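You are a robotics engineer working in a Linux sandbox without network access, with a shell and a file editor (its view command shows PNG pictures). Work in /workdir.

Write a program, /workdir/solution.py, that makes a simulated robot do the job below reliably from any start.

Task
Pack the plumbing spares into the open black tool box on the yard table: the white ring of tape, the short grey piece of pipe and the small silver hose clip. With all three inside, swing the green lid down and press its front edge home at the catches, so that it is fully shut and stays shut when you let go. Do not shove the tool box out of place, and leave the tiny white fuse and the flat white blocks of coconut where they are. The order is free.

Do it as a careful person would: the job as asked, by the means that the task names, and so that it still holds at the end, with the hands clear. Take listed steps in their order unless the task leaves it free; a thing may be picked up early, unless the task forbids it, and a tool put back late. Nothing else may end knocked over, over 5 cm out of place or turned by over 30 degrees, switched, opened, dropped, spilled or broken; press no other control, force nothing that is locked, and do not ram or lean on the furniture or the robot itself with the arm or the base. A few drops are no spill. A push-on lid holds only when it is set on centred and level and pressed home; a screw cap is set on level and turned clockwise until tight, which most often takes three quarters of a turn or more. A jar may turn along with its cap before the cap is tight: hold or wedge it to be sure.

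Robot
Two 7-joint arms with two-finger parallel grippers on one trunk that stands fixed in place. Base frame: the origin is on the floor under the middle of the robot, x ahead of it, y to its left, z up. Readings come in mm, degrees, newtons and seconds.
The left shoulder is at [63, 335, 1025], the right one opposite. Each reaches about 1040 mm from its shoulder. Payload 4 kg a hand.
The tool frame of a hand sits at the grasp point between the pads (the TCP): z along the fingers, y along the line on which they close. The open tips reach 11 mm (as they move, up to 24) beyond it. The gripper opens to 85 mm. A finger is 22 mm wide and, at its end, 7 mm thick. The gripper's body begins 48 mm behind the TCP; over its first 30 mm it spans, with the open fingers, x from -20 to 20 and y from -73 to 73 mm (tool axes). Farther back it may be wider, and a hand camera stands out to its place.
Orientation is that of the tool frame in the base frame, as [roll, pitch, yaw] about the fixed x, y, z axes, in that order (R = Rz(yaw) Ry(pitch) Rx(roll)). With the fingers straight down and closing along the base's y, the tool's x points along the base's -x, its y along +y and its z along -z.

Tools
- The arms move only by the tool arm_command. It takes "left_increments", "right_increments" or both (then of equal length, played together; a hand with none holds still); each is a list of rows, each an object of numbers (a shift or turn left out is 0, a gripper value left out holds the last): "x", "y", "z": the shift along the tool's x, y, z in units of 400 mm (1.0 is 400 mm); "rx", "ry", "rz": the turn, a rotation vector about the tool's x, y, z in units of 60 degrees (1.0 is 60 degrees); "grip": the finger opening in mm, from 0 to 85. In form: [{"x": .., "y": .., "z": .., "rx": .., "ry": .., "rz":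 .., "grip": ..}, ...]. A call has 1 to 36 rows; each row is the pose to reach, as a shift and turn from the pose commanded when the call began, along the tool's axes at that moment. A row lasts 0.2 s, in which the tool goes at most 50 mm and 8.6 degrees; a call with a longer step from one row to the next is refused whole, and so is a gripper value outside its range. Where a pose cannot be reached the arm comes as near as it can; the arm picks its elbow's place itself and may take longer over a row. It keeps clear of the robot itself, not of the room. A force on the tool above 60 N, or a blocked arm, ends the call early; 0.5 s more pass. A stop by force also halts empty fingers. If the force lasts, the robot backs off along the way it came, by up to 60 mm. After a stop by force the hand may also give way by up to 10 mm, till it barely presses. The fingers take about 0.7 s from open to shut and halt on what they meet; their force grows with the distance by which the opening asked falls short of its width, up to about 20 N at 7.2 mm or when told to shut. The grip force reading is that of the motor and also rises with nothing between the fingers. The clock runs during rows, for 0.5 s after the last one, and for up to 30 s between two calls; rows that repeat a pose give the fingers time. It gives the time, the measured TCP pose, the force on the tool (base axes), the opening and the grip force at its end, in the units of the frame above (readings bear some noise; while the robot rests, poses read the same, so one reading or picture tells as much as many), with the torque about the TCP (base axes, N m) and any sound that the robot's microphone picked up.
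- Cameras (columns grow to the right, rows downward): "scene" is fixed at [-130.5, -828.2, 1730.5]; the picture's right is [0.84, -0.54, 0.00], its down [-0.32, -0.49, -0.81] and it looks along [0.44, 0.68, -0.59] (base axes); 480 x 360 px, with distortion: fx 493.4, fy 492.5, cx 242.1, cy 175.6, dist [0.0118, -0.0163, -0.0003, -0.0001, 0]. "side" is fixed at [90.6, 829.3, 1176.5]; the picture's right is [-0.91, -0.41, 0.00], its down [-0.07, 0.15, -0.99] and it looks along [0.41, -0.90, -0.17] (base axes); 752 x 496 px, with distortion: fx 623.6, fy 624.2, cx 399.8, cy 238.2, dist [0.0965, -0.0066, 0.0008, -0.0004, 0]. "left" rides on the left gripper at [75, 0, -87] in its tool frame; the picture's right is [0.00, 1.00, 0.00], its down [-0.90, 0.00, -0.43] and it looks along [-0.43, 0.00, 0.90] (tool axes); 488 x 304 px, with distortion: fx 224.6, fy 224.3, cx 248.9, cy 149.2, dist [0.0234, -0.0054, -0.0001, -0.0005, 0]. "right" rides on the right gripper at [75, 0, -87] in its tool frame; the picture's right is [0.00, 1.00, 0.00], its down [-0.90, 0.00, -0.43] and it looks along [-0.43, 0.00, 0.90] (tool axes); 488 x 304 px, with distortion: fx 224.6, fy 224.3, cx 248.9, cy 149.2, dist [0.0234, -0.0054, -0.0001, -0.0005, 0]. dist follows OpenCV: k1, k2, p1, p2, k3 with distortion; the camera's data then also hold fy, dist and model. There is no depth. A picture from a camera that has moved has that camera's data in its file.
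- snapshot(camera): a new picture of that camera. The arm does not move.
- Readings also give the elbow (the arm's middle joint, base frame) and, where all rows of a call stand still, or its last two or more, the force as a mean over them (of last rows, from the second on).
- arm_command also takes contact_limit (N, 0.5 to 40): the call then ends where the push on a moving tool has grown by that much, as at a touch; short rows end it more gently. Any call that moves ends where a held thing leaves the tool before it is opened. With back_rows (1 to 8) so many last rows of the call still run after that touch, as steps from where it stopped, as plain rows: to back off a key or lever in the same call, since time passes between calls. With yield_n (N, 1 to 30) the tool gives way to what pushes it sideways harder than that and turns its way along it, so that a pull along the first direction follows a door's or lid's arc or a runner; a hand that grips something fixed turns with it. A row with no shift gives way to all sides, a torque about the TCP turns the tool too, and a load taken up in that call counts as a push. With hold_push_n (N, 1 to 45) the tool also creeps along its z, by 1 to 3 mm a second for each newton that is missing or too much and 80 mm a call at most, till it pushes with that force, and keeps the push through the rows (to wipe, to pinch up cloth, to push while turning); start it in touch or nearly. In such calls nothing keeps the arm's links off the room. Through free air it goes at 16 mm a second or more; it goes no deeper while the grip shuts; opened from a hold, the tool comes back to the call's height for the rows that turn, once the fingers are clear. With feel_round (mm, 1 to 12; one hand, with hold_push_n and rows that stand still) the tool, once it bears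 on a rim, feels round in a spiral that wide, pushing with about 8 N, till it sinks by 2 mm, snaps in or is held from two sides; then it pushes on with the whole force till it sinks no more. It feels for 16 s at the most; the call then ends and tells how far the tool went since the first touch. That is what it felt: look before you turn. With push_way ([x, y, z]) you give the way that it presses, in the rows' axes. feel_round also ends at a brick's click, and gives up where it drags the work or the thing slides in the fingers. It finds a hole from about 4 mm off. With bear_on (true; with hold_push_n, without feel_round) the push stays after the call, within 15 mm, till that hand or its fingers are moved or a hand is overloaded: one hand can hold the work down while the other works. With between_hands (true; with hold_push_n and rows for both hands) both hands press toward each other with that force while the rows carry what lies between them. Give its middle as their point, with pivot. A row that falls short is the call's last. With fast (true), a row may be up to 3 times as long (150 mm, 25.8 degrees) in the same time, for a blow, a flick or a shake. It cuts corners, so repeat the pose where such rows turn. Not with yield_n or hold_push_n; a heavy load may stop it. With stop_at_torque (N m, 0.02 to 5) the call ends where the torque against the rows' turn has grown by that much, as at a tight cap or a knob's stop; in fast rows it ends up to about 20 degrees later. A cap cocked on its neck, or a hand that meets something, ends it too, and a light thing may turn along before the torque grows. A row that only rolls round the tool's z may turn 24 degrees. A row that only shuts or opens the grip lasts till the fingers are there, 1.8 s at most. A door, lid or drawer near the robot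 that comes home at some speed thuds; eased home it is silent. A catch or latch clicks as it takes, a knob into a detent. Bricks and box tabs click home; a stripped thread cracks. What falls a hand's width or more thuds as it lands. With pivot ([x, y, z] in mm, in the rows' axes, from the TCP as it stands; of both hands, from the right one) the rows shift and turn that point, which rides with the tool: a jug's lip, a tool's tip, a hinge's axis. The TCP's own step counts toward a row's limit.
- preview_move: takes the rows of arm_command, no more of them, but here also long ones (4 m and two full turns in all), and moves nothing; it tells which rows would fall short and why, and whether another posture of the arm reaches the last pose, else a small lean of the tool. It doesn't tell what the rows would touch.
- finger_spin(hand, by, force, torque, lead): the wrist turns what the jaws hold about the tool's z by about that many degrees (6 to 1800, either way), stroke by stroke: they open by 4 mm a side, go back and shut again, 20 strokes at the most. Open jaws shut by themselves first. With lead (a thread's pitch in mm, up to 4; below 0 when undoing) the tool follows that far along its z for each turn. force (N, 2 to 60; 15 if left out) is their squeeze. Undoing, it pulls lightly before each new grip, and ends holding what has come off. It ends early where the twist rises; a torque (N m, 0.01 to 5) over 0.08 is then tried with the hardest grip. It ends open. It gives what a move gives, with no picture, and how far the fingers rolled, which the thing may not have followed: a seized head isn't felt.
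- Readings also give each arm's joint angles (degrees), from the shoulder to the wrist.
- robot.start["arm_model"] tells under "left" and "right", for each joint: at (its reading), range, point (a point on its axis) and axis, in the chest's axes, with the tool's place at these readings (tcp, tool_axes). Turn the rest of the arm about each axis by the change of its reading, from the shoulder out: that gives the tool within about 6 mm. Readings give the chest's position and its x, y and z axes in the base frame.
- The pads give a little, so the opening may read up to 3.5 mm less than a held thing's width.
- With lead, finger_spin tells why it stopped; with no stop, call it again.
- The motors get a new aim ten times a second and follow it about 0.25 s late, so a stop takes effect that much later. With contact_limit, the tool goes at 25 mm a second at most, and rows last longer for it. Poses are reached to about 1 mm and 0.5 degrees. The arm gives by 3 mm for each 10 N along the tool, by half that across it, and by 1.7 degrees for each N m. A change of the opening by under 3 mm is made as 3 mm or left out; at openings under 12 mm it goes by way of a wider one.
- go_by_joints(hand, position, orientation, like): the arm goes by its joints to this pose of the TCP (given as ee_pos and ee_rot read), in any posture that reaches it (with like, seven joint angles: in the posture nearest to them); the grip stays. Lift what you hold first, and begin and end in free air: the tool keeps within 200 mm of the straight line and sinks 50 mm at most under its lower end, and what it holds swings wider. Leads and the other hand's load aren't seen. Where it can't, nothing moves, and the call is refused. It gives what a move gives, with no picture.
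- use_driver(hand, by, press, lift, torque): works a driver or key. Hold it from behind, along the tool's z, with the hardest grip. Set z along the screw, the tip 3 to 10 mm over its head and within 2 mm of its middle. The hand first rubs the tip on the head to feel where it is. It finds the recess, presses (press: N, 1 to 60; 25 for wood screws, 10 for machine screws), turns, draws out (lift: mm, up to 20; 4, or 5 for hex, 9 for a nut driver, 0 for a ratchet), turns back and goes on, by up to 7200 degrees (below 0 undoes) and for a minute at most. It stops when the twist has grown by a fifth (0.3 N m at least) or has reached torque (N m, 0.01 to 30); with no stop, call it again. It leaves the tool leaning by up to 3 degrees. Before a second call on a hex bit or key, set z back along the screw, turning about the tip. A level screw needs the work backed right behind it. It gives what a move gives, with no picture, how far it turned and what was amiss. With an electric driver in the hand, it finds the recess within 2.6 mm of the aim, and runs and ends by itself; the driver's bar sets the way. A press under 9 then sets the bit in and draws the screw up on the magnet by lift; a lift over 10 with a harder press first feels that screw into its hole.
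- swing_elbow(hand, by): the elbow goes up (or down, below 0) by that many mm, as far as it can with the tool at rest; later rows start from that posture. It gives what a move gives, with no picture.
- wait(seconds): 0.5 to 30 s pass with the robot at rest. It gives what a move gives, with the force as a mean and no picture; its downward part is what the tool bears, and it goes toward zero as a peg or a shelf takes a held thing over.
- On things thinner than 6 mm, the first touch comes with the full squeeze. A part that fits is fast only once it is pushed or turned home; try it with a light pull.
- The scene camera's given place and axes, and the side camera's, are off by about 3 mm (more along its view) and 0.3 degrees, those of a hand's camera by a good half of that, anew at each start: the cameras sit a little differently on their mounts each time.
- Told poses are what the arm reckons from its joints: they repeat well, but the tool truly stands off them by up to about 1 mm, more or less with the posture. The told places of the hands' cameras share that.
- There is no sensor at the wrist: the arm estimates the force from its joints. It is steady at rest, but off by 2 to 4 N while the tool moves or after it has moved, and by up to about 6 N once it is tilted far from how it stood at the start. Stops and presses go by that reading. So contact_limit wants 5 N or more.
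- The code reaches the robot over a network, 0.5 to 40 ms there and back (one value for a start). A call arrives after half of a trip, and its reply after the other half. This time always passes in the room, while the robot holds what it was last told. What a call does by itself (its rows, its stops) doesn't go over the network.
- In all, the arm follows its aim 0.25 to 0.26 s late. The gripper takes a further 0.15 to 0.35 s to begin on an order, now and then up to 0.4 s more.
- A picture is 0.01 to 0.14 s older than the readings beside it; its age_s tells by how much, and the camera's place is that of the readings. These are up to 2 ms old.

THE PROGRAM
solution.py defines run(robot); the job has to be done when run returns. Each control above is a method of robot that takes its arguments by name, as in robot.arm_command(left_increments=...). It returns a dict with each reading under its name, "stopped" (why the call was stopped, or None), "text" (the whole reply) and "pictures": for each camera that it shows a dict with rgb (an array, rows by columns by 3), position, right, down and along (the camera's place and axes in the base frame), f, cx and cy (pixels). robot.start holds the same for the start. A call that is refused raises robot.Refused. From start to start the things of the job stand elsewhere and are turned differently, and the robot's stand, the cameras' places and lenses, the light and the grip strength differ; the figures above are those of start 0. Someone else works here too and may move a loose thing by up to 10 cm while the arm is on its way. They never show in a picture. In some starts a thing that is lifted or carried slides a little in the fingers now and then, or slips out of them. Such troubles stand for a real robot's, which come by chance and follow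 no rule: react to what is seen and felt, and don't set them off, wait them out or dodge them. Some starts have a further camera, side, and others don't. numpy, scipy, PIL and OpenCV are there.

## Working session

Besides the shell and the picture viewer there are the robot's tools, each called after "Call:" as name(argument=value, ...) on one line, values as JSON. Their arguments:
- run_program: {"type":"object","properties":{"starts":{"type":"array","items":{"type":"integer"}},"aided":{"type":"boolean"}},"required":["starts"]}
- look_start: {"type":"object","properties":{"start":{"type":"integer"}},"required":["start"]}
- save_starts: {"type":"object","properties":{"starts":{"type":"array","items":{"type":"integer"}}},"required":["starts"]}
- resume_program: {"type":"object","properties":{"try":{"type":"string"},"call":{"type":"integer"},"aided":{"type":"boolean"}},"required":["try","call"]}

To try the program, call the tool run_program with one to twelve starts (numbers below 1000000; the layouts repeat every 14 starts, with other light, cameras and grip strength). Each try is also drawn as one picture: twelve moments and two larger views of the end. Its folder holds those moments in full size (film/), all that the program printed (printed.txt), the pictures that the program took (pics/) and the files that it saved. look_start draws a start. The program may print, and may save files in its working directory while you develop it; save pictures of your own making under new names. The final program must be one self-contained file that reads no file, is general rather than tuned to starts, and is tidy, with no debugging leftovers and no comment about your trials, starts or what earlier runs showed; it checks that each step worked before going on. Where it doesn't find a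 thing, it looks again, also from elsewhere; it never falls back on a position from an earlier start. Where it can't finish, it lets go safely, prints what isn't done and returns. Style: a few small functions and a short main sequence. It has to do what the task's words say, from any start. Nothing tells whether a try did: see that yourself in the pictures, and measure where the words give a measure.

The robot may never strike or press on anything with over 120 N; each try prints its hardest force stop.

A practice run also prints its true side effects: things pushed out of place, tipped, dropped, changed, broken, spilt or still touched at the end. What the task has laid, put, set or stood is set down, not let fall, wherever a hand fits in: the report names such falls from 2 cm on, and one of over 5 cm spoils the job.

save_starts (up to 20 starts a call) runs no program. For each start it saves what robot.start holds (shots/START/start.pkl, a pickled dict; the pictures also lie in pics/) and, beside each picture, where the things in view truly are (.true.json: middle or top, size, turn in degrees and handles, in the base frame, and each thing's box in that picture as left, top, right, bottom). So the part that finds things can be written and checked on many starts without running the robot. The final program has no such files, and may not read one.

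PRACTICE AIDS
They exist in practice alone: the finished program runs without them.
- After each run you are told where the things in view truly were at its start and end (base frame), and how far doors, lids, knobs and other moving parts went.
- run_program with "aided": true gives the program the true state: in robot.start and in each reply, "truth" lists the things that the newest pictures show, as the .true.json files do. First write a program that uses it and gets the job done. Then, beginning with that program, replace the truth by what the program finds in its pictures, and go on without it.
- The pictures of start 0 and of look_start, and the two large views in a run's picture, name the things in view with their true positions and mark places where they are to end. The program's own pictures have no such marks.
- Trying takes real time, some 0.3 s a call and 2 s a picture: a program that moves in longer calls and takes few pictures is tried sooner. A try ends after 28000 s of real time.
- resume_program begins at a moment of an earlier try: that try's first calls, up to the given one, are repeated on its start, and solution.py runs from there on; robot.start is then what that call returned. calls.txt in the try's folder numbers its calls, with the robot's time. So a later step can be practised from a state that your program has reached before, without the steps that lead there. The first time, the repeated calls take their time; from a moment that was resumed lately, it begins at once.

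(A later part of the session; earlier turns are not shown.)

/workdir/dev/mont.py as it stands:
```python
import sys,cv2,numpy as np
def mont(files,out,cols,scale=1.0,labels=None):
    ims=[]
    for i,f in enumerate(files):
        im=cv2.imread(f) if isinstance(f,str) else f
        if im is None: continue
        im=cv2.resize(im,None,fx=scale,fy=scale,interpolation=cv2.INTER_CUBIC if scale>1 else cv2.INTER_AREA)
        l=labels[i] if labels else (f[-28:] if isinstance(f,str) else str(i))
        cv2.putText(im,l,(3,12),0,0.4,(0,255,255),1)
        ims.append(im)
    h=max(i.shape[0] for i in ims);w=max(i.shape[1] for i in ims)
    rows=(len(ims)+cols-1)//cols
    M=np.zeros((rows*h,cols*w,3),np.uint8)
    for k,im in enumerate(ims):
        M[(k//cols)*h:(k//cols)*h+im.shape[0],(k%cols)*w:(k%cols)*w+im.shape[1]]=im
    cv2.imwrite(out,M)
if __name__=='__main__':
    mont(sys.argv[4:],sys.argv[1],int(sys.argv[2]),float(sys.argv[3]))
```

View /workdir/view/a.png

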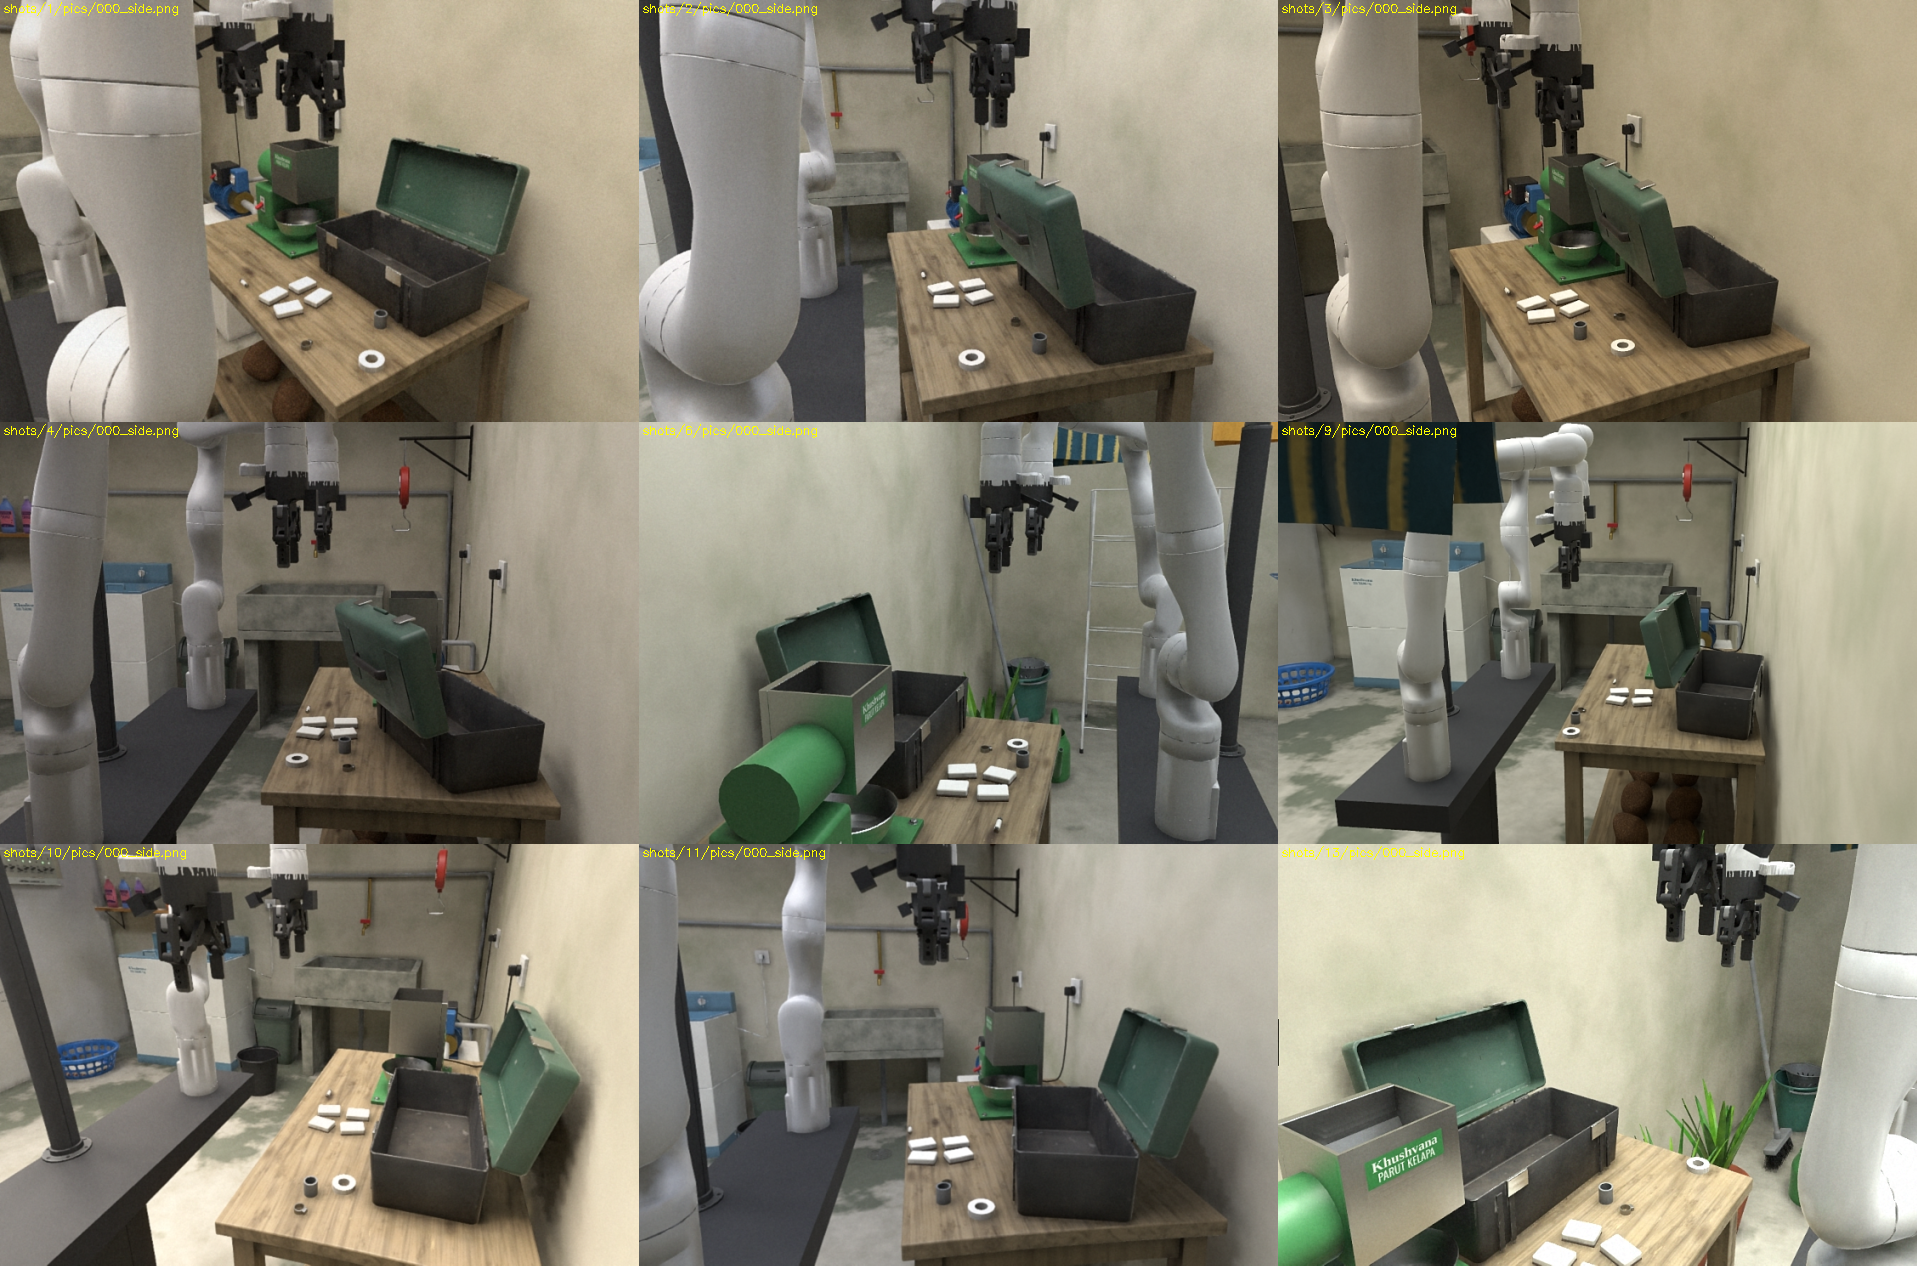

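View /workdir/view/b.png

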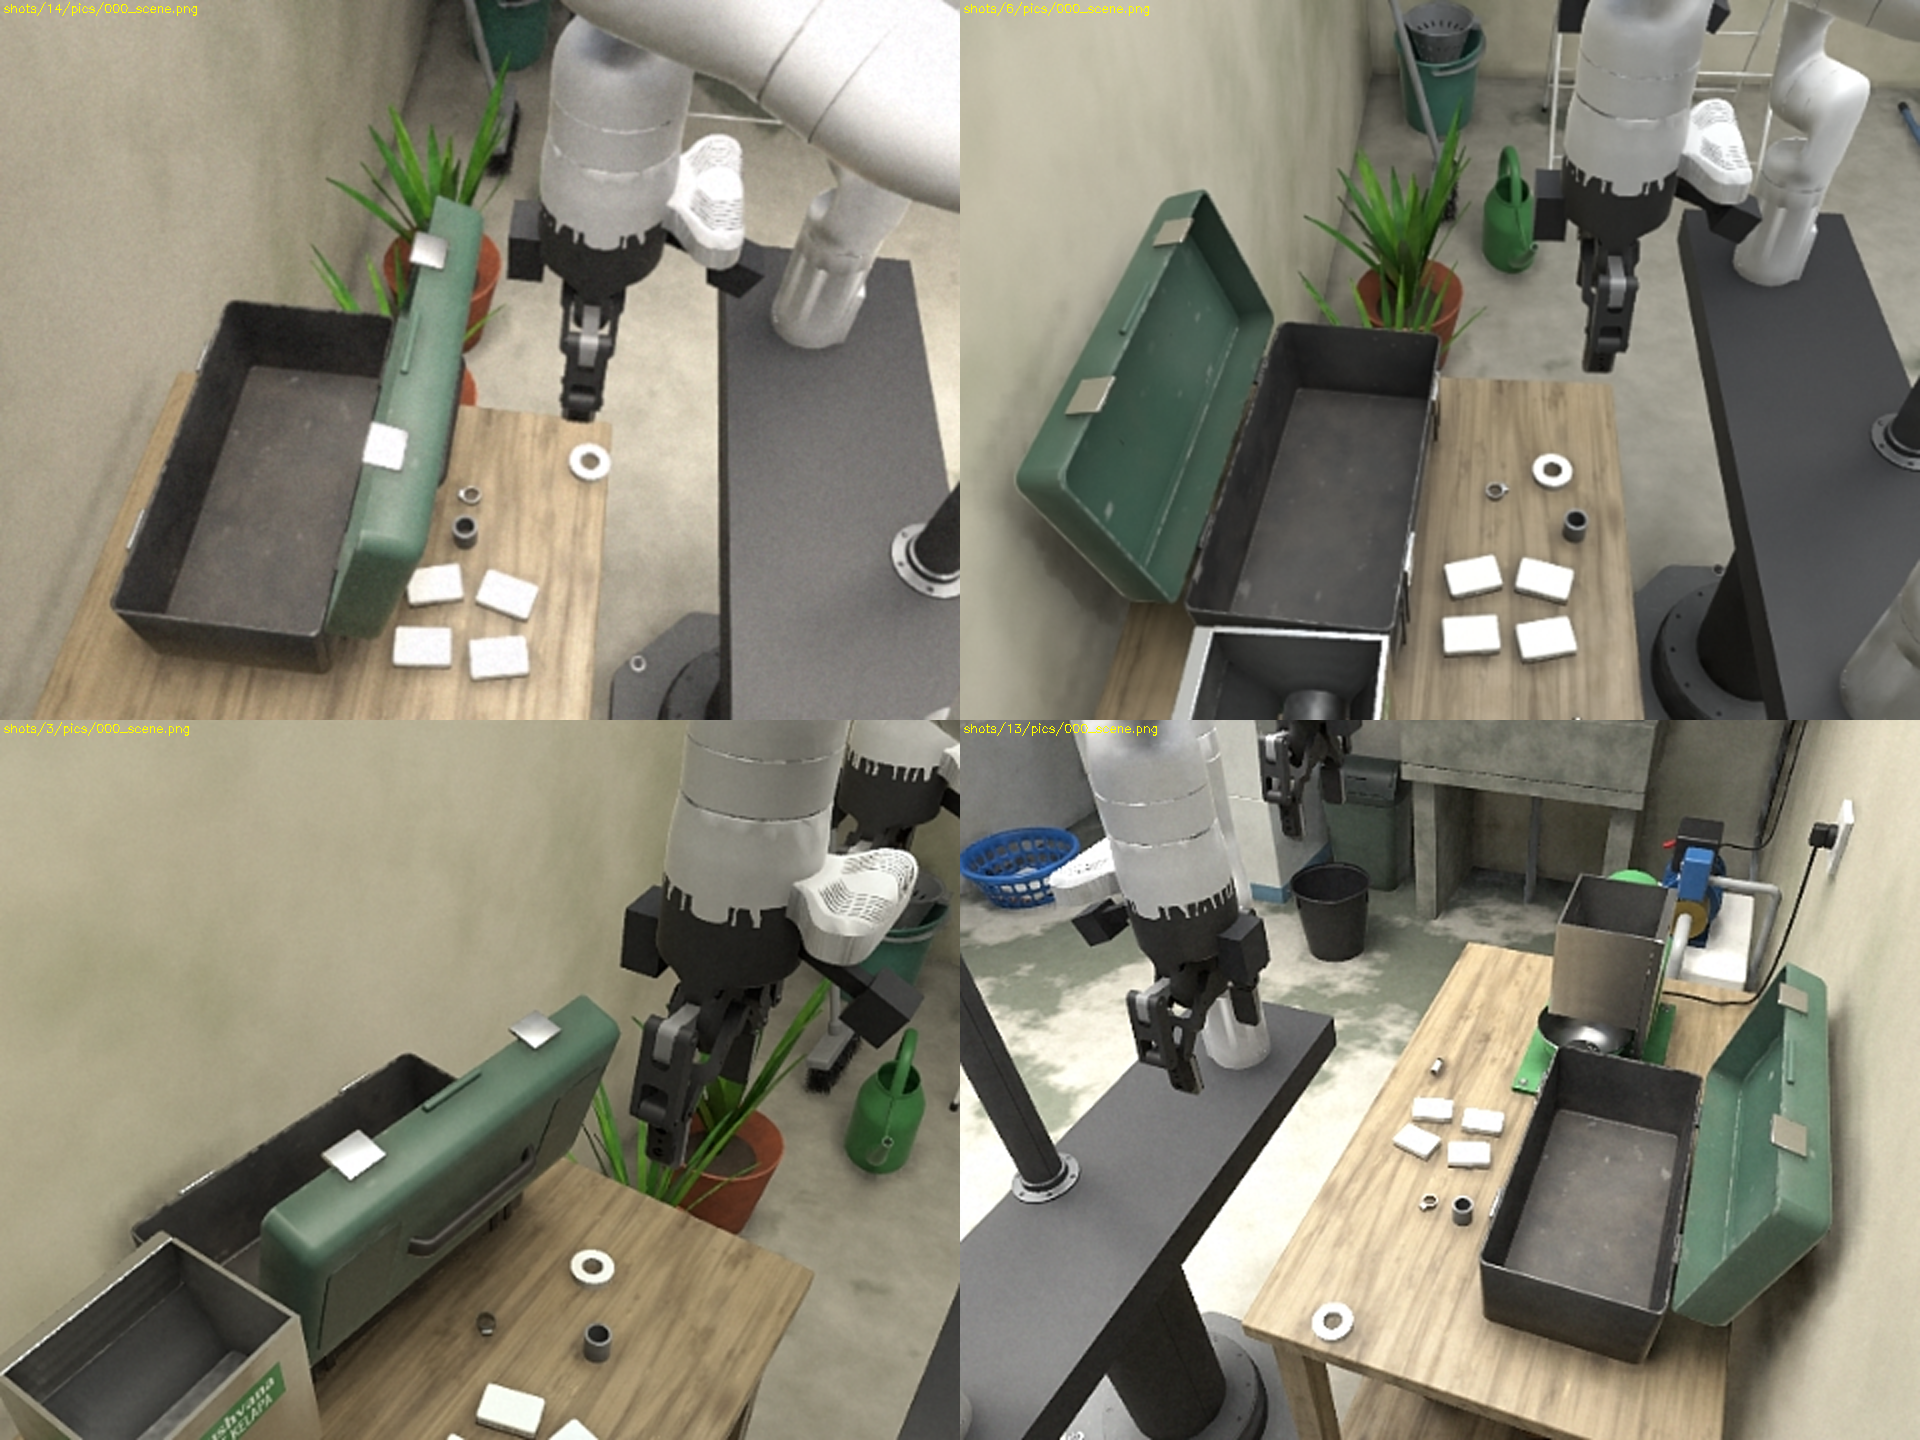

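```bash
cd /workdir; cat > dev/lib0.py <<'E'
import numpy as np, pickle, time
from scipy.spatial.transform import Rotation as Rot
def rpy(a): return Rot.from_euler('xyz',a,degrees=True).as_matrix()
def unit(v): v=np.asarray(v,float); return v/np.linalg.norm(v)
def frame(z,y):
    z=unit(z); y=np.asarray(y,float); y=unit(y-z*(y@z)); return np.column_stack([np.cross(y,z),y,z])
def down(tilt=0,az=0,spin=0):
    R=rpy([180,0,180])
    a=np.radians(az)
    T=Rot.from_rotvec(np.radians(tilt)*np.array([np.sin(a),-np.cos(a),0])).as_matrix()
    return T@Rot.from_euler('z',spin,degrees=True).as_matrix()@R
class Bot:
    def __init__(s,robot):
        s.r=robot; s.last=robot.start; s.log=[]; s.truth={}
        s.note(robot.start)
    def note(s,rep):
        if 'left_ee_pos' in rep: s.last=rep
        for t in rep.get('truth',[]) or []:
            s.truth[t['name']]=t
        s.log.append({k:v for k,v in rep.items()})
        return rep
    def pose(s,h): return np.array(s.last[h+'_ee_pos'],float), rpy(s.last[h+'_ee_rot'])
    def rows(s,h,way,step=45,turn=8,grip=None):
        p0,R0=s.pose(h); p,R=p0,R0; out=[]
        for q,S in way:
            q=np.asarray(q,float)
            rv=Rot.from_matrix(R.T@S).as_rotvec()
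            n=max(1,int(np.ceil(max(np.linalg.norm(q-p)/step,np.degrees(np.linalg.norm(rv))/turn))))
            for i in range(1,n+1):
                out.append((p+(q-p)*i/n,R@Rot.from_rotvec(rv*i/n).as_matrix()))
            p,R=q,S
        return out
    def enc(s,h,poses,grip=None):
        p0,R0=s.pose(h); rows=[]
        for p,R in poses:
            d=R0.T@(p-p0)/400; r=np.degrees(Rot.from_matrix(R0.T@R).as_rotvec())/60
            row=dict(x=float(d[0]),y=float(d[1]),z=float(d[2]),rx=float(r[0]),ry=float(r[1]),rz=float(r[2]))
            if grip is not None: row['grip']=float(grip)
            rows.append(row)
        return rows
    def move(s,h,way,step=45,turn=8,grip=None,**kw):
        poses=s.rows(h,way,step,turn)
        while poses:
            rep=s.note(s.r.arm_command(**{h+'_increments':s.enc(h,poses[:30],grip)},**kw))
            poses=poses[30:]
            if rep['stopped']: break
        return rep
    def grip(s,h,w,n=1): return s.note(s.r.arm_command(**{h+'_increments':[{'grip':float(w)}]*n}))
    def snap(s,c): return s.note(s.r.snapshot(camera=c))
    def say(s,h,tag=''):
        l=s.last
        print(tag,'t',l['time'],'p',l[h+'_ee_pos'],l[h+'_ee_rot'],'F',l[h+'_ft_force'],'w',l[h+'_gripper_width'],'q',l[h+'_joint angles'],'el',l[h+'_elbow'],'stop',l['stopped'],flush=True)
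    def save(s): pickle.dump(s.log,open('log.pkl','wb'))
E
cat > solution.py <<'E'
import sys,os; sys.path.insert(0,'/workdir/dev')
from lib0 import *
def run(robot):
    b=Bot(robot); h='right'
    print(os.getcwd(), [a for a in dir(robot) if not a.startswith('_')])
    print(robot.start['truth'])
    try:
        t=time.time()
        rep=b.move(h,[([520,-100,1250],down(10))]); b.say(h); print(rep['text'], rep.keys(), list(rep['pictures']), time.time()-t)
        t=time.time()
        rep=b.snap(h); print(rep['text'],rep.keys(), time.time()-t)
        for p,R in [([640,-100,1150],down(0)),([640,60,1150],down(0)),([640,-20,1150],down(0,0,90)),([640,-20,1150],down(0)),([330,-100,1150],down(0)),([330,-40,900],down(0)),([350,-20,830],down(10)),([330,-40,1000],down(30))]:
            b.move(h,[(p,R)]); b.say(h); b.snap(h)
        rep=robot.preview_move(right_increments=b.enc(h,[(np.array([900,0,800]),down(0))])); print(rep)
        b.grip(h,0)
        lid=b.truth['tool box lid']; piv=np.array(lid['pivot']); ax=unit(lid['axis'])
        f=np.cross([0,0,1.],ax); up=np.array([0,0,1.])
        def L(u,w,a,s=0):
            a=np.radians(a); return piv+s*ax+f*(u*np.cos(a)-w*np.sin(a))+up*(u*np.sin(a)+w*np.cos(a))
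        R=down(45)
        b.move(h,[(L(180,100,105,50),R)]); b.say(h)
        b.move(h,[(L(180,30,105,50),R)],step=4,contact_limit=5); b.say(h,'touch'); b.snap('scene'); print(b.truth['tool box lid'])
        for a in (95,85,75,60,45,30):
            b.move(h,[(L(180,60,a,50),down(45*a/105))],step=8); b.say(h,a); b.snap('side'); print(b.truth['tool box lid']['now'])
    finally:
        b.save()
E
```

```text
(no output)
```

Call:
run_program(starts=[0], aided=true)

```text
start 0: the program ran to its end; ended at 31 s after 35 calls; force stops 0; side effects: none; picture: runs/002_start0/film.png
truly, at the start (base frame, mm): tape roll middle [324.0, -81.0, 726.0], turned -134.0 degrees; tool box middle [670.0, 20.0, 781.0], turned 91.0 degrees; pipe socket middle [456.0, 35.0, 735.0], turned -138.0 degrees; hose clip middle [459.0, -18.0, 724.0], turned -2.0 degrees; tool box lid middle [496.0, 17.0, 937.0], turned to 105.0 degrees (shut 0.0, open 105.0); coconut piece middle [400.0, 100.0, 728.0], turned 167.0 degrees; coconut piece middle [400.0, 170.0, 728.0], turned -167.0 degrees
truly, at the end (base frame, mm): tape roll middle [324.0, -81.0, 726.0], turned -134.0 degrees; tool box middle [670.0, 20.0, 781.0], turned 91.0 degrees; pipe socket middle [456.0, 35.0, 735.0], turned -138.0 degrees; hose clip middle [459.0, -18.0, 724.0], turned -2.0 degrees; tool box lid middle [671.0, 20.0, 887.0], turned to -0.0 degrees (shut 0.0, open 105.0); coconut piece middle [480.0, 100.0, 728.0], turned -164.0 degrees; coconut piece middle [480.0, 170.0, 728.0], turned -173.0 degrees; coconut piece middle [400.0, 100.0, 728.0], turned 167.0 degrees; coconut piece middle [400.0, 170.0, 728.0], turned -167.0 degrees
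truly, parts that move: tool box lid turns from 0 (shut) to 105 (open) degrees: 105 at the start, -0 to 105 on the way, -0 at the end
 'now': 105.0, 'shut_open': [0.0, 105.0]}, {'name': 'coconut piece', 'centre': [400.0, 100.0, 728.0], 'size': [60.0, 40.0, 16.0], 'yaw': 167.0, 'tilt': 0, 'foot_top_z': [720.0, 736.0]}, {'name': 'coconut piece', 'centre': [480.0, 100.0, 728.0], 'size': [60.0, 40.0, 16.0], 'yaw': -164.0, 'tilt': 0, 'foot_top_z': [720.0, 736.0]}, {'name': 'coconut piece', 'centre': [400.0, 170.0, 728.0], 'size': [60.0, 40.0, 16.0], 'yaw': -167.0, 'tilt': 0, 'foot_top_z': [720.0, 736.0]}, {'name': 'coconut piece', 'centre': [480.0, 170.0, 728.0], 'size': [60.0, 40.0, 16.0], 'yaw': -173.0, 'tilt': 0, 'foot_top_z': [720.0, 736.0]}, {'name': 'cartridge fuse', 'centre': [370.0, 270.0, 725.0], 'size': [11.0, 36.0, 10.0], 'yaw': 180.0, 'tilt': 0, 'foot_top_z': [720.0, 730.0]}], 'pictures': {}}
 t 17.5 p [422.1, -34.3, 990.9] [-179.9, 44.6, -180.0] F [0.9, -0.7, -0.4] w 0.0 q [77.1, 14.6, 16.2, 120.4, 61.7, 40.0, 70.4] el [88.8, -225.9, 1431.9] stop None
touch t 20.2 p [455.0, -33.9, 1001.3] [-179.5, 45.1, -179.7] F [-0.8, -0.6, -0.3] w 0.0 q [74.6, 15.6, 19.0, 117.1, 60.1, 37.5, 76.5] el [95.9, -220.9, 1430.0] stop stopped in row 11 (right hand): the force on the tool changed by as much as was asked; the commanded pose now lies on the row's line, as far along as the tool got
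{'name': 'tool box lid', 'centre': [502.0, 17.0, 941.0], 'handles': [[517.0, 17.0, 1052.0]], 'moves': 'turns', 'axis': [0.02, -1.0, 0.0], 'pivot': [564.0, 18.0, 844.0], 'now': 101.3, 'shut_open': [0.0, 105.0]}
95 t 21.7 p [489.6, -34.1, 1017.6] [179.7, 40.6, 179.6] F [-0.9, -0.5, -1.6] w 0.0 q [64.7, 15.7, 15.8, 109.1, 46.3, 37.2, 95.9] el [114.0, -228.0, 1429.1] stop None
88.8
85 t 23.2 p [520.9, -33.0, 1029.3] [179.9, 36.7, -179.9] F [-0.8, -2.0, 0.8] w 0.0 q [55.8, 17.6, 11.7, 100.8, 34.9, 40.0, 111.9] el [137.1, -227.1, 1424.9] stop None
78.4
75 t 24.8 p [553.5, -32.1, 1032.6] [179.9, 32.4, -179.8] F [-0.4, 1.3, -0.4] w 0.0 q [47.6, 21.2, 7.8, 91.8, 25.5, 44.6, 124.4] el [167.0, -221.1, 1417.0] stop None
68.0
60 t 26.7 p [603.2, -31.4, 1030.2] [179.9, 25.4, 179.7] F [-0.3, -0.3, -1.3] w 0.0 q [38.7, 29.0, 4.7, 76.3, 14.7, 54.6, 138.3] el [222.9, -206.0, 1393.0] stop None
-0.0
45 t 28.6 p [650.4, -31.1, 1013.3] [-179.8, 19.4, 179.9] F [-0.3, 0.1, 1.1] w 0.0 q [32.3, 38.4, 1.8, 60.5, 9.9, 64.7, 145.8] el [284.0, -195.2, 1353.7] stop None
-0.0
30 t 30.5 p [689.5, -29.4, 986.0] [180.0, 12.9, -179.6] F [-1.1, 0.1, -0.3] w 0.0 q [27.9, 49.9, -0.5, 41.5, 6.5, 77.2, 151.4] el [347.0, -183.9, 1296.1] stop None
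-0.0
```

```bash
cd /workdir; ls runs/002_start0 runs/002_start0/pics; cut -c1-900 runs/002_start0/printed.txt | head -70; cat runs/002_start0/calls.txt | cut -c1-200
```

```text
runs/002_start0:
calls.txt
film
film.png
log.pkl
pics
printed.txt
solution.py

runs/002_start0/pics:
000_left.json
000_left.png
000_right.json
000_right.png
000_scene.json
000_scene.png
000_side.json
000_side.png
002_right.json
002_right.png
004_right.json
004_right.png
007_right.json
007_right.png
009_right.json
009_right.png
011_right.json
011_right.png
013_right.json
013_right.png
016_right.json
016_right.png
018_right.json
018_right.png
020_right.json
020_right.png
026_scene.json
026_scene.png
028_side.json
028_side.png
030_side.json
030_side.png
032_side.json
032_side.png
035_side.json
035_side.png
037_side.json
037_side.png
039_side.json
039_side.png
/workdir/runs/002_start0 ['Refused', 'start']
[{'name': 'tape roll', 'centre': [324.0, -81.0, 726.0], 'size': [48.0, 48.0, 12.0], 'yaw': -134.0, 'tilt': 0, 'foot_top_z': [720.0, 732.0]}, {'name': 'tool box', 'centre': [670.0, 20.0, 781.0], 'size': [400.0, 208.0, 123.0], 'yaw': 91.0, 'tilt': 0, 'foot_top_z': [720.0, 843.0]}, {'name': 'pipe socket', 'centre': [456.0, 35.0, 735.0], 'size': [28.0, 28.0, 30.0], 'yaw': -138.0, 'tilt': 0, 'foot_top_z': [720.0, 750.0]}, {'name': 'hose clip', 'centre': [459.0, -18.0, 724.0], 'size': [28.0, 21.0, 9.0], 'yaw': -2.0, 'tilt': 0, 'foot_top_z': [720.0, 729.0]}, {'name': 'tool box lid', 'centre': [496.0, 17.0, 937.0], 'handles': [[503.0, 17.0, 1049.0]], 'moves': 'turns', 'axis': [0.02, -1.0, 0.0], 'pivot': [564.0, 18.0, 844.0], 'now': 105.0, 'shut_open': [0.0, 105.0]}, {'name': 'coconut piece', 'centre': [400.0, 100.0, 728.0], 'size': [60.0, 40.0, 16.0], 'yaw': 167.0, 'tilt': 0, 'foot_top_z': [720.
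 t 2.3 p [521.2, -100.8, 1248.8] [180.0, 10.1, -180.0] F [-0.3, -0.2, 0.1] w 85.2 q [24.9, 27.9, -12.2, 32.8, 12.3, 111.0, 150.1] el [240.0, -253.0, 1397.0] stop None
time: 2.3
left_ee_pos: [351.2, 135.0, 1166.8]
left_ee_rot: [180.0, -0.1, 180.0]
left_ft_force: [-0.5, -0.1, -1.4]
left_moment: [-0.04, -0.06, 0.01]
left_gripper_width: 85.2
left_grip_force: 0.1
left_joint angles: [31.8, 5.3, -2.0, 78.8, 0.2, 96.0, 146.2]
left_elbow: [94.9, 314.1, 1444.1]
right_ee_pos: [521.2, -100.8, 1248.8]
right_ee_rot: [180.0, 10.1, -180.0]
right_ft_force: [-0.3, -0.2, 0.1]
right_moment: [0.0, -0.08, 0.05]
right_gripper_width: 85.2
right_grip_force: 0.0
right_joint angles: [24.9, 27.9, -12.2, 32.8, 12.3, 111.0, 150.1]
right_elbow: [240.0, -253.0, 1397.0]
right joints allow a turn about the tool's z of: [340.0, -30.0]
chest position: [0.2, -0.0, 1024.7]
chest axes: [[1.0, 0.0, 0.0], [0.0, 1.0, 0.0], [0.0, 0.0, 1.0]] dict_keys(['stopped', 'text', 'time', 'left_ee_pos', 'left_ee_rot', 'left_ft_force', 'left_moment', 'left_gripper_width', 'left_grip_force', 'left_joint angles', 'left_elbow', 'right_ee_pos', 'right_ee_rot', 'right_ft_force', 'right_moment', 'right_gripper_width', 'right_grip_force', 'right_joint angles', 'right_elbow', "right joints allow a turn about the tool's z of", 'chest position', 'chest axes', 'truth', 'pictures']) [] 1.3975589275360107
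taken dict_keys(['stopped', 'text', 'taken', 'truth', 'pictures']) 0.35807132720947266
 t 4.6 p [585.4, -99.5, 1193.1] [179.8, 4.6, -179.8] F [-0.2, 0.0, -0.7] w 85.2 q [24.7, 42.5, 1.4, 15.4, 0.9, 117.9, 156.9] el [321.0, -215.9, 1335.0] stop None
 t 5.3 p [588.1, -90.4, 1188.6] [179.8, 4.7, -180.0] F [0.1, -0.1, -0.4] w 85.2 q [25.4, 43.5, 1.4, 14.4, 0.9, 117.7, 156.0] el [324.0, -210.9, 1330.2] stop None
 t 6.2 p [591.9, -82.3, 1182.0] [-180.0, 4.6, -168.6] F [0.1, -0.8, -1.6] w 85.2 q [25.4, 44.9, 0.0, 12.8, 1.3, 117.8, 166.6] el [331.1, -206.9, 1323.0] stop None
 t 6.9 p [594.3, -79.5, 1179.8] [-179.9, 4.6, -169.1] F [-0.1, -0.1, -0.3] w 85.2 q [25.6, 45.8, 0.1, 11.4, 1.3, 118.3, 166.0] el [334.0, -203.9, 1318.1] stop None
 t 9.8 p [331.0, -99.7, 1149.1] [179.9, 0.2, 179.9] F [-0.4, -0.8, 0.2] w 85.2 q [37.7, 5.6, -2.9, 81.7, 0.4, 92.5, 139.4] el [96.0, -309.1, 1443.9] stop None
 t 11.5 p [328.9, -39.3, 900.1] [-179.9, 0.1, -180.0] F [0.1, -1.0, 0.5] w 85.2 q [43.6, 22.3, -4.8, 108.6, 2.6, 49.2, 130.3] el [179.1, -224.1, 1414.1] stop None
 t 12.6 p [350.1, -20.2, 830.1] [179.8, 9.9, 179.8] F [0.0, -0.7, 0.4] w 85.2 q [53.7, 29.4, 1.8, 115.2, 13.8, 29.9, 116.0] el [187.1, -167.0, 1391.1] stop None
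 t 13.9 p [330.7, -40.2, 1000.3] [179.8, 29.9, -179.8] F [0.3, 0.4, -0.6] w 85.2 q [77.6, 6.5, 11.0, 117.1, 35.2, 49.3, 91.7] el [76.2, -282.9, 1443.0] stop None
{'stopped': None, 'text': 'right hand would fall short: row 1 (row 1: joint 4 at its end (1 is at the shoulder); short by 158.0 mm and 8.0 degrees; no clear posture reaches the last pose from here)', 'right hand would fall short': 'row 1 (row 1: joint 4 at its end (1 is at the shoulder); short by 158.0 mm and 8.0 degrees; no clear posture reaches the last pose from here)', 'truth': [{'name': 'tape roll', 'centre': [324.0, -81.0, 726.0], 'size': [48.0, 48.0, 12.0], 'yaw': -134.0, 'tilt': 0, 'foot_top_z': [720.0, 732.0]}, {'name': 'tool box', 'centre': [670.0, 20.0, 781.0], 'size': [400.0, 208.0, 123.0], 'yaw': 91.0, 'tilt': 0, 'foot_top_z': [720.0, 843.0]}, {'name': 'pipe socket', 'centre': [456.0, 35.0, 735.0], 'size': [28.0, 28.0, 30.0], 'yaw': -138.0, 'tilt': 0, 'foot_top_z': [720.0, 750.0]}, {'name': 'hose clip', 'centre': [459.0, -18.0, 724.0], 'size': [28.0, 21.0, 9.0], 'yaw': -2.0,
 t 17.5 p [422.1, -34.3, 990.9] [-179.9, 44.6, -180.0] F [0.9, -0.7, -0.4] w 0.0 q [77.1, 14.6, 16.2, 120.4, 61.7, 40.0, 70.4] el [88.8, -225.9, 1431.9] stop None
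touch t 20.2 p [455.0, -33.9, 1001.3] [-179.5, 45.1, -179.7] F [-0.8, -0.6, -0.3] w 0.0 q [74.6, 15.6, 19.0, 117.1, 60.1, 37.5, 76.5] el [95.9, -220.9, 1430.0] stop stopped in row 11 (right hand): the force on the tool changed by as much as was asked; the commanded pose now lies on the row's line, as far along as the tool got
{'name': 'tool box lid', 'centre': [502.0, 17.0, 941.0], 'handles': [[517.0, 17.0, 1052.0]], 'moves': 'turns', 'axis': [0.02, -1.0, 0.0], 'pivot': [564.0, 18.0, 844.0], 'now': 101.3, 'shut_open': [0.0, 105.0]}
95 t 21.7 p [489.6, -34.1, 1017.6] [179.7, 40.6, 179.6] F [-0.9, -0.5, -1.6] w 0.0 q [64.7, 15.7, 15.8, 109.1, 46.3, 37.2, 95.9] el [114.0, -228.0, 1429.1] stop None
88.8
85 t 23.2 p [520.9, -33.0, 1029.3] [179.9, 36.7, -179.9] F [-0.8, -2.0, 0.8] w 0.0 q [55.8, 17.6, 11.7, 100.8, 34.9, 40.0, 111.9] el [137.1, -227.1, 1424.9] stop None
78.4
75 t 24.8 p [553.5, -32.1, 1032.6] [179.9, 32.4, -179.8] F [-0.4, 1.3, -0.4] w 0.0 q [47.6, 21.2, 7.8, 91.8, 25.5, 44.6, 124.4] el [167.0, -221.1, 1417.0] stop None
68.0
60 t 26.7 p [603.2, -31.4, 1030.2] [179.9, 25.4, 179.7] F [-0.3, -0.3, -1.3] w 0.0 q [38.7, 29.0, 4.7, 76.3, 14.7, 54.6, 138.3] el [222.9, -206.0, 1393.0] stop None
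-0.0
45 t 28.6 p [650.4, -31.1, 1013.3] [-179.8, 19.4, 179.9] F [-0.3, 0.1, 1.1] w 0.0 q [32.3, 38.4, 1.8, 60.5, 9.9, 64.7, 145.8] el [284.0, -195.2, 1353.7] stop None
-0.0
30 t 30.5 p [689.5, -29.4, 986.0] [180.0, 12.9, -179.6] F [-1.1, 0.1, -0.3] w 0.0 q [27.9, 49.9, -0.5, 41.5, 6.5, 77.2, 151.4] el [347.0, -183.9, 1296.1] stop None
-0.0
1 2.3 s arm_command
2 2.3 s snapshot
3 4.6 s arm_command
4 4.6 s snapshot
5 5.3 s arm_command
6 5.3 s snapshot
7 6.2 s arm_command
8 6.2 s snapshot
9 6.9 s arm_command
10 7.0 s snapshot
11 9.8 s arm_command
12 9.8 s snapshot
13 11.5 s arm_command
14 11.5 s snapshot
15 12.6 s arm_command
16 12.6 s snapshot
17 13.9 s arm_command
18 13.9 s snapshot
19 13.9 s preview_move
20 16.4 s arm_command
21 17.5 s arm_command
22 20.2 s arm_command
23 20.2 s snapshot
24 21.7 s arm_command
25 21.7 s snapshot
26 23.2 s arm_command
27 23.2 s snapshot
28 24.8 s arm_command
29 24.8 s snapshot
30 26.7 s arm_command
31 26.7 s snapshot
32 28.6 s arm_command
33 28.6 s snapshot
34 30.5 s arm_command
35 30.5 s snapshot
```

View /workdir/runs/002_start0/film.png

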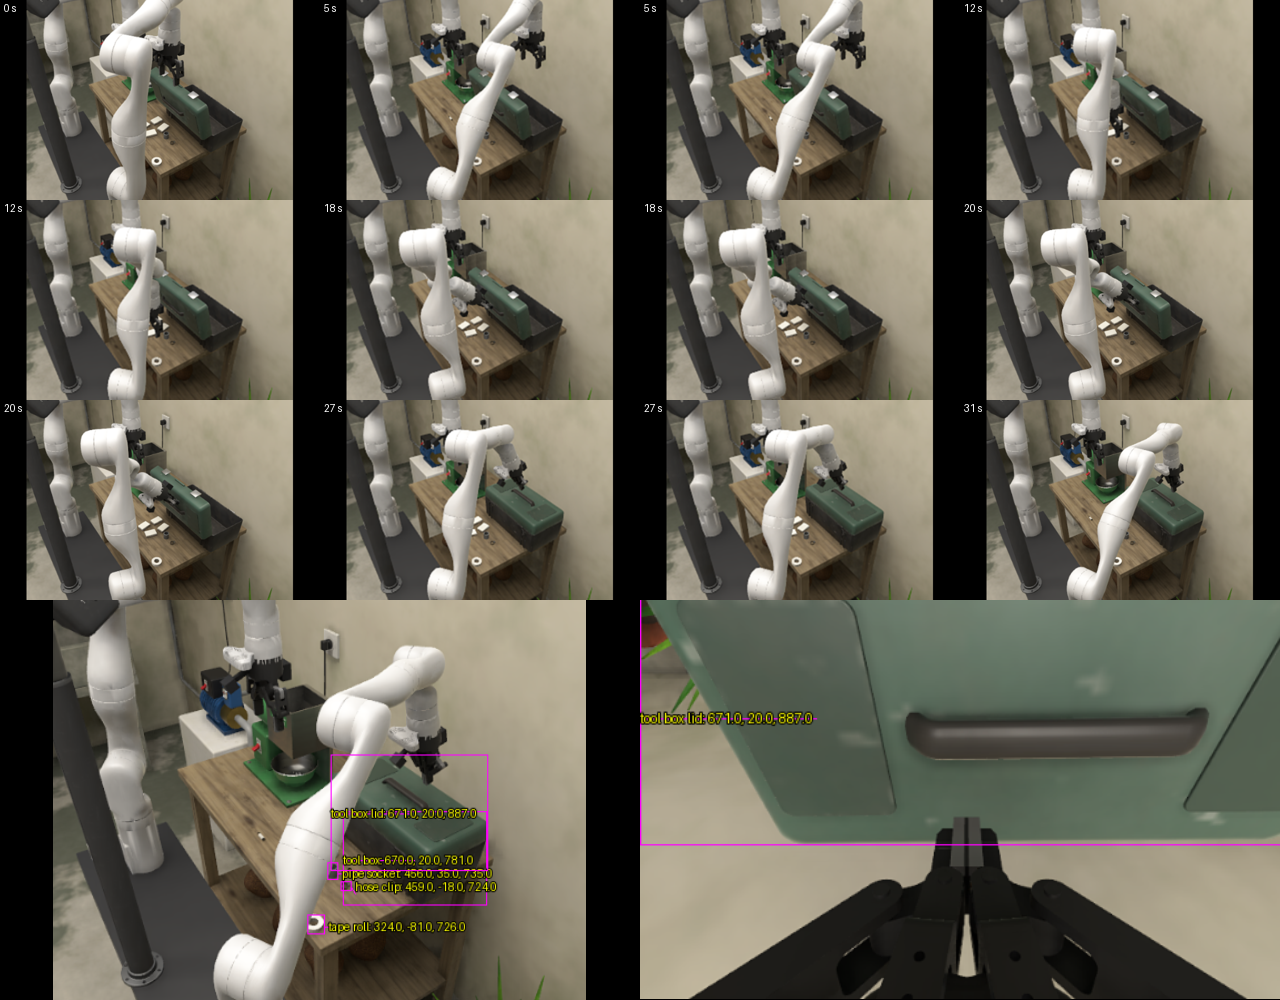

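```bash
cd /workdir; python3 -c "
import pickle
L=pickle.load(open('runs/002_start0/log.pkl','rb'))
base=set(L[1])
for i,r in enumerate(L):
    ex={k:v for k,v in r.items() if k not in base and k not in('arm_model','taken')}
    if ex: print(i,r.get('time'),ex)
"; P=runs/002_start0/pics; python3 dev/mont.py view/a.png 2 2 $P/004_right.png $P/013_right.png $P/016_right.png $P/018_right.png $P/020_right.png $P/002_right.png
```

```text
3 4.6 {'right hand out of reach, approached as far as the arm can': 'row 3 (row 3: joint 6 at its end (1 is at the shoulder); short by 29.0 mm and 2.0 degrees)'}
5 5.3 {'right hand out of reach, approached as far as the arm can': 'row 1 (row 1: joint 6 at its end (1 is at the shoulder); short by 33.0 mm and 1.0 degrees)'}
7 6.2 {'right hand out of reach, approached as far as the arm can': 'row 2 (row 2: joint 6 at its end (1 is at the shoulder); short by 5.0 mm and 4.0 degrees)'}
9 6.9 {'right hand out of reach, approached as far as the arm can': 'row 1 (row 1: joint 6 at its end (1 is at the shoulder); short by 39.0 mm and 6.0 degrees)'}
19 16.4 {'left_mean force': [1.19, 0.11, -2.58], 'right_mean force': [-0.17, 0.43, 0.09]}
21 20.2 {'stopped in row 11 (right hand)': "the force on the tool changed by as much as was asked; the commanded pose now lies on the row's line, as far along as the tool got"}
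29 26.7 {'heard': 'click'}
```

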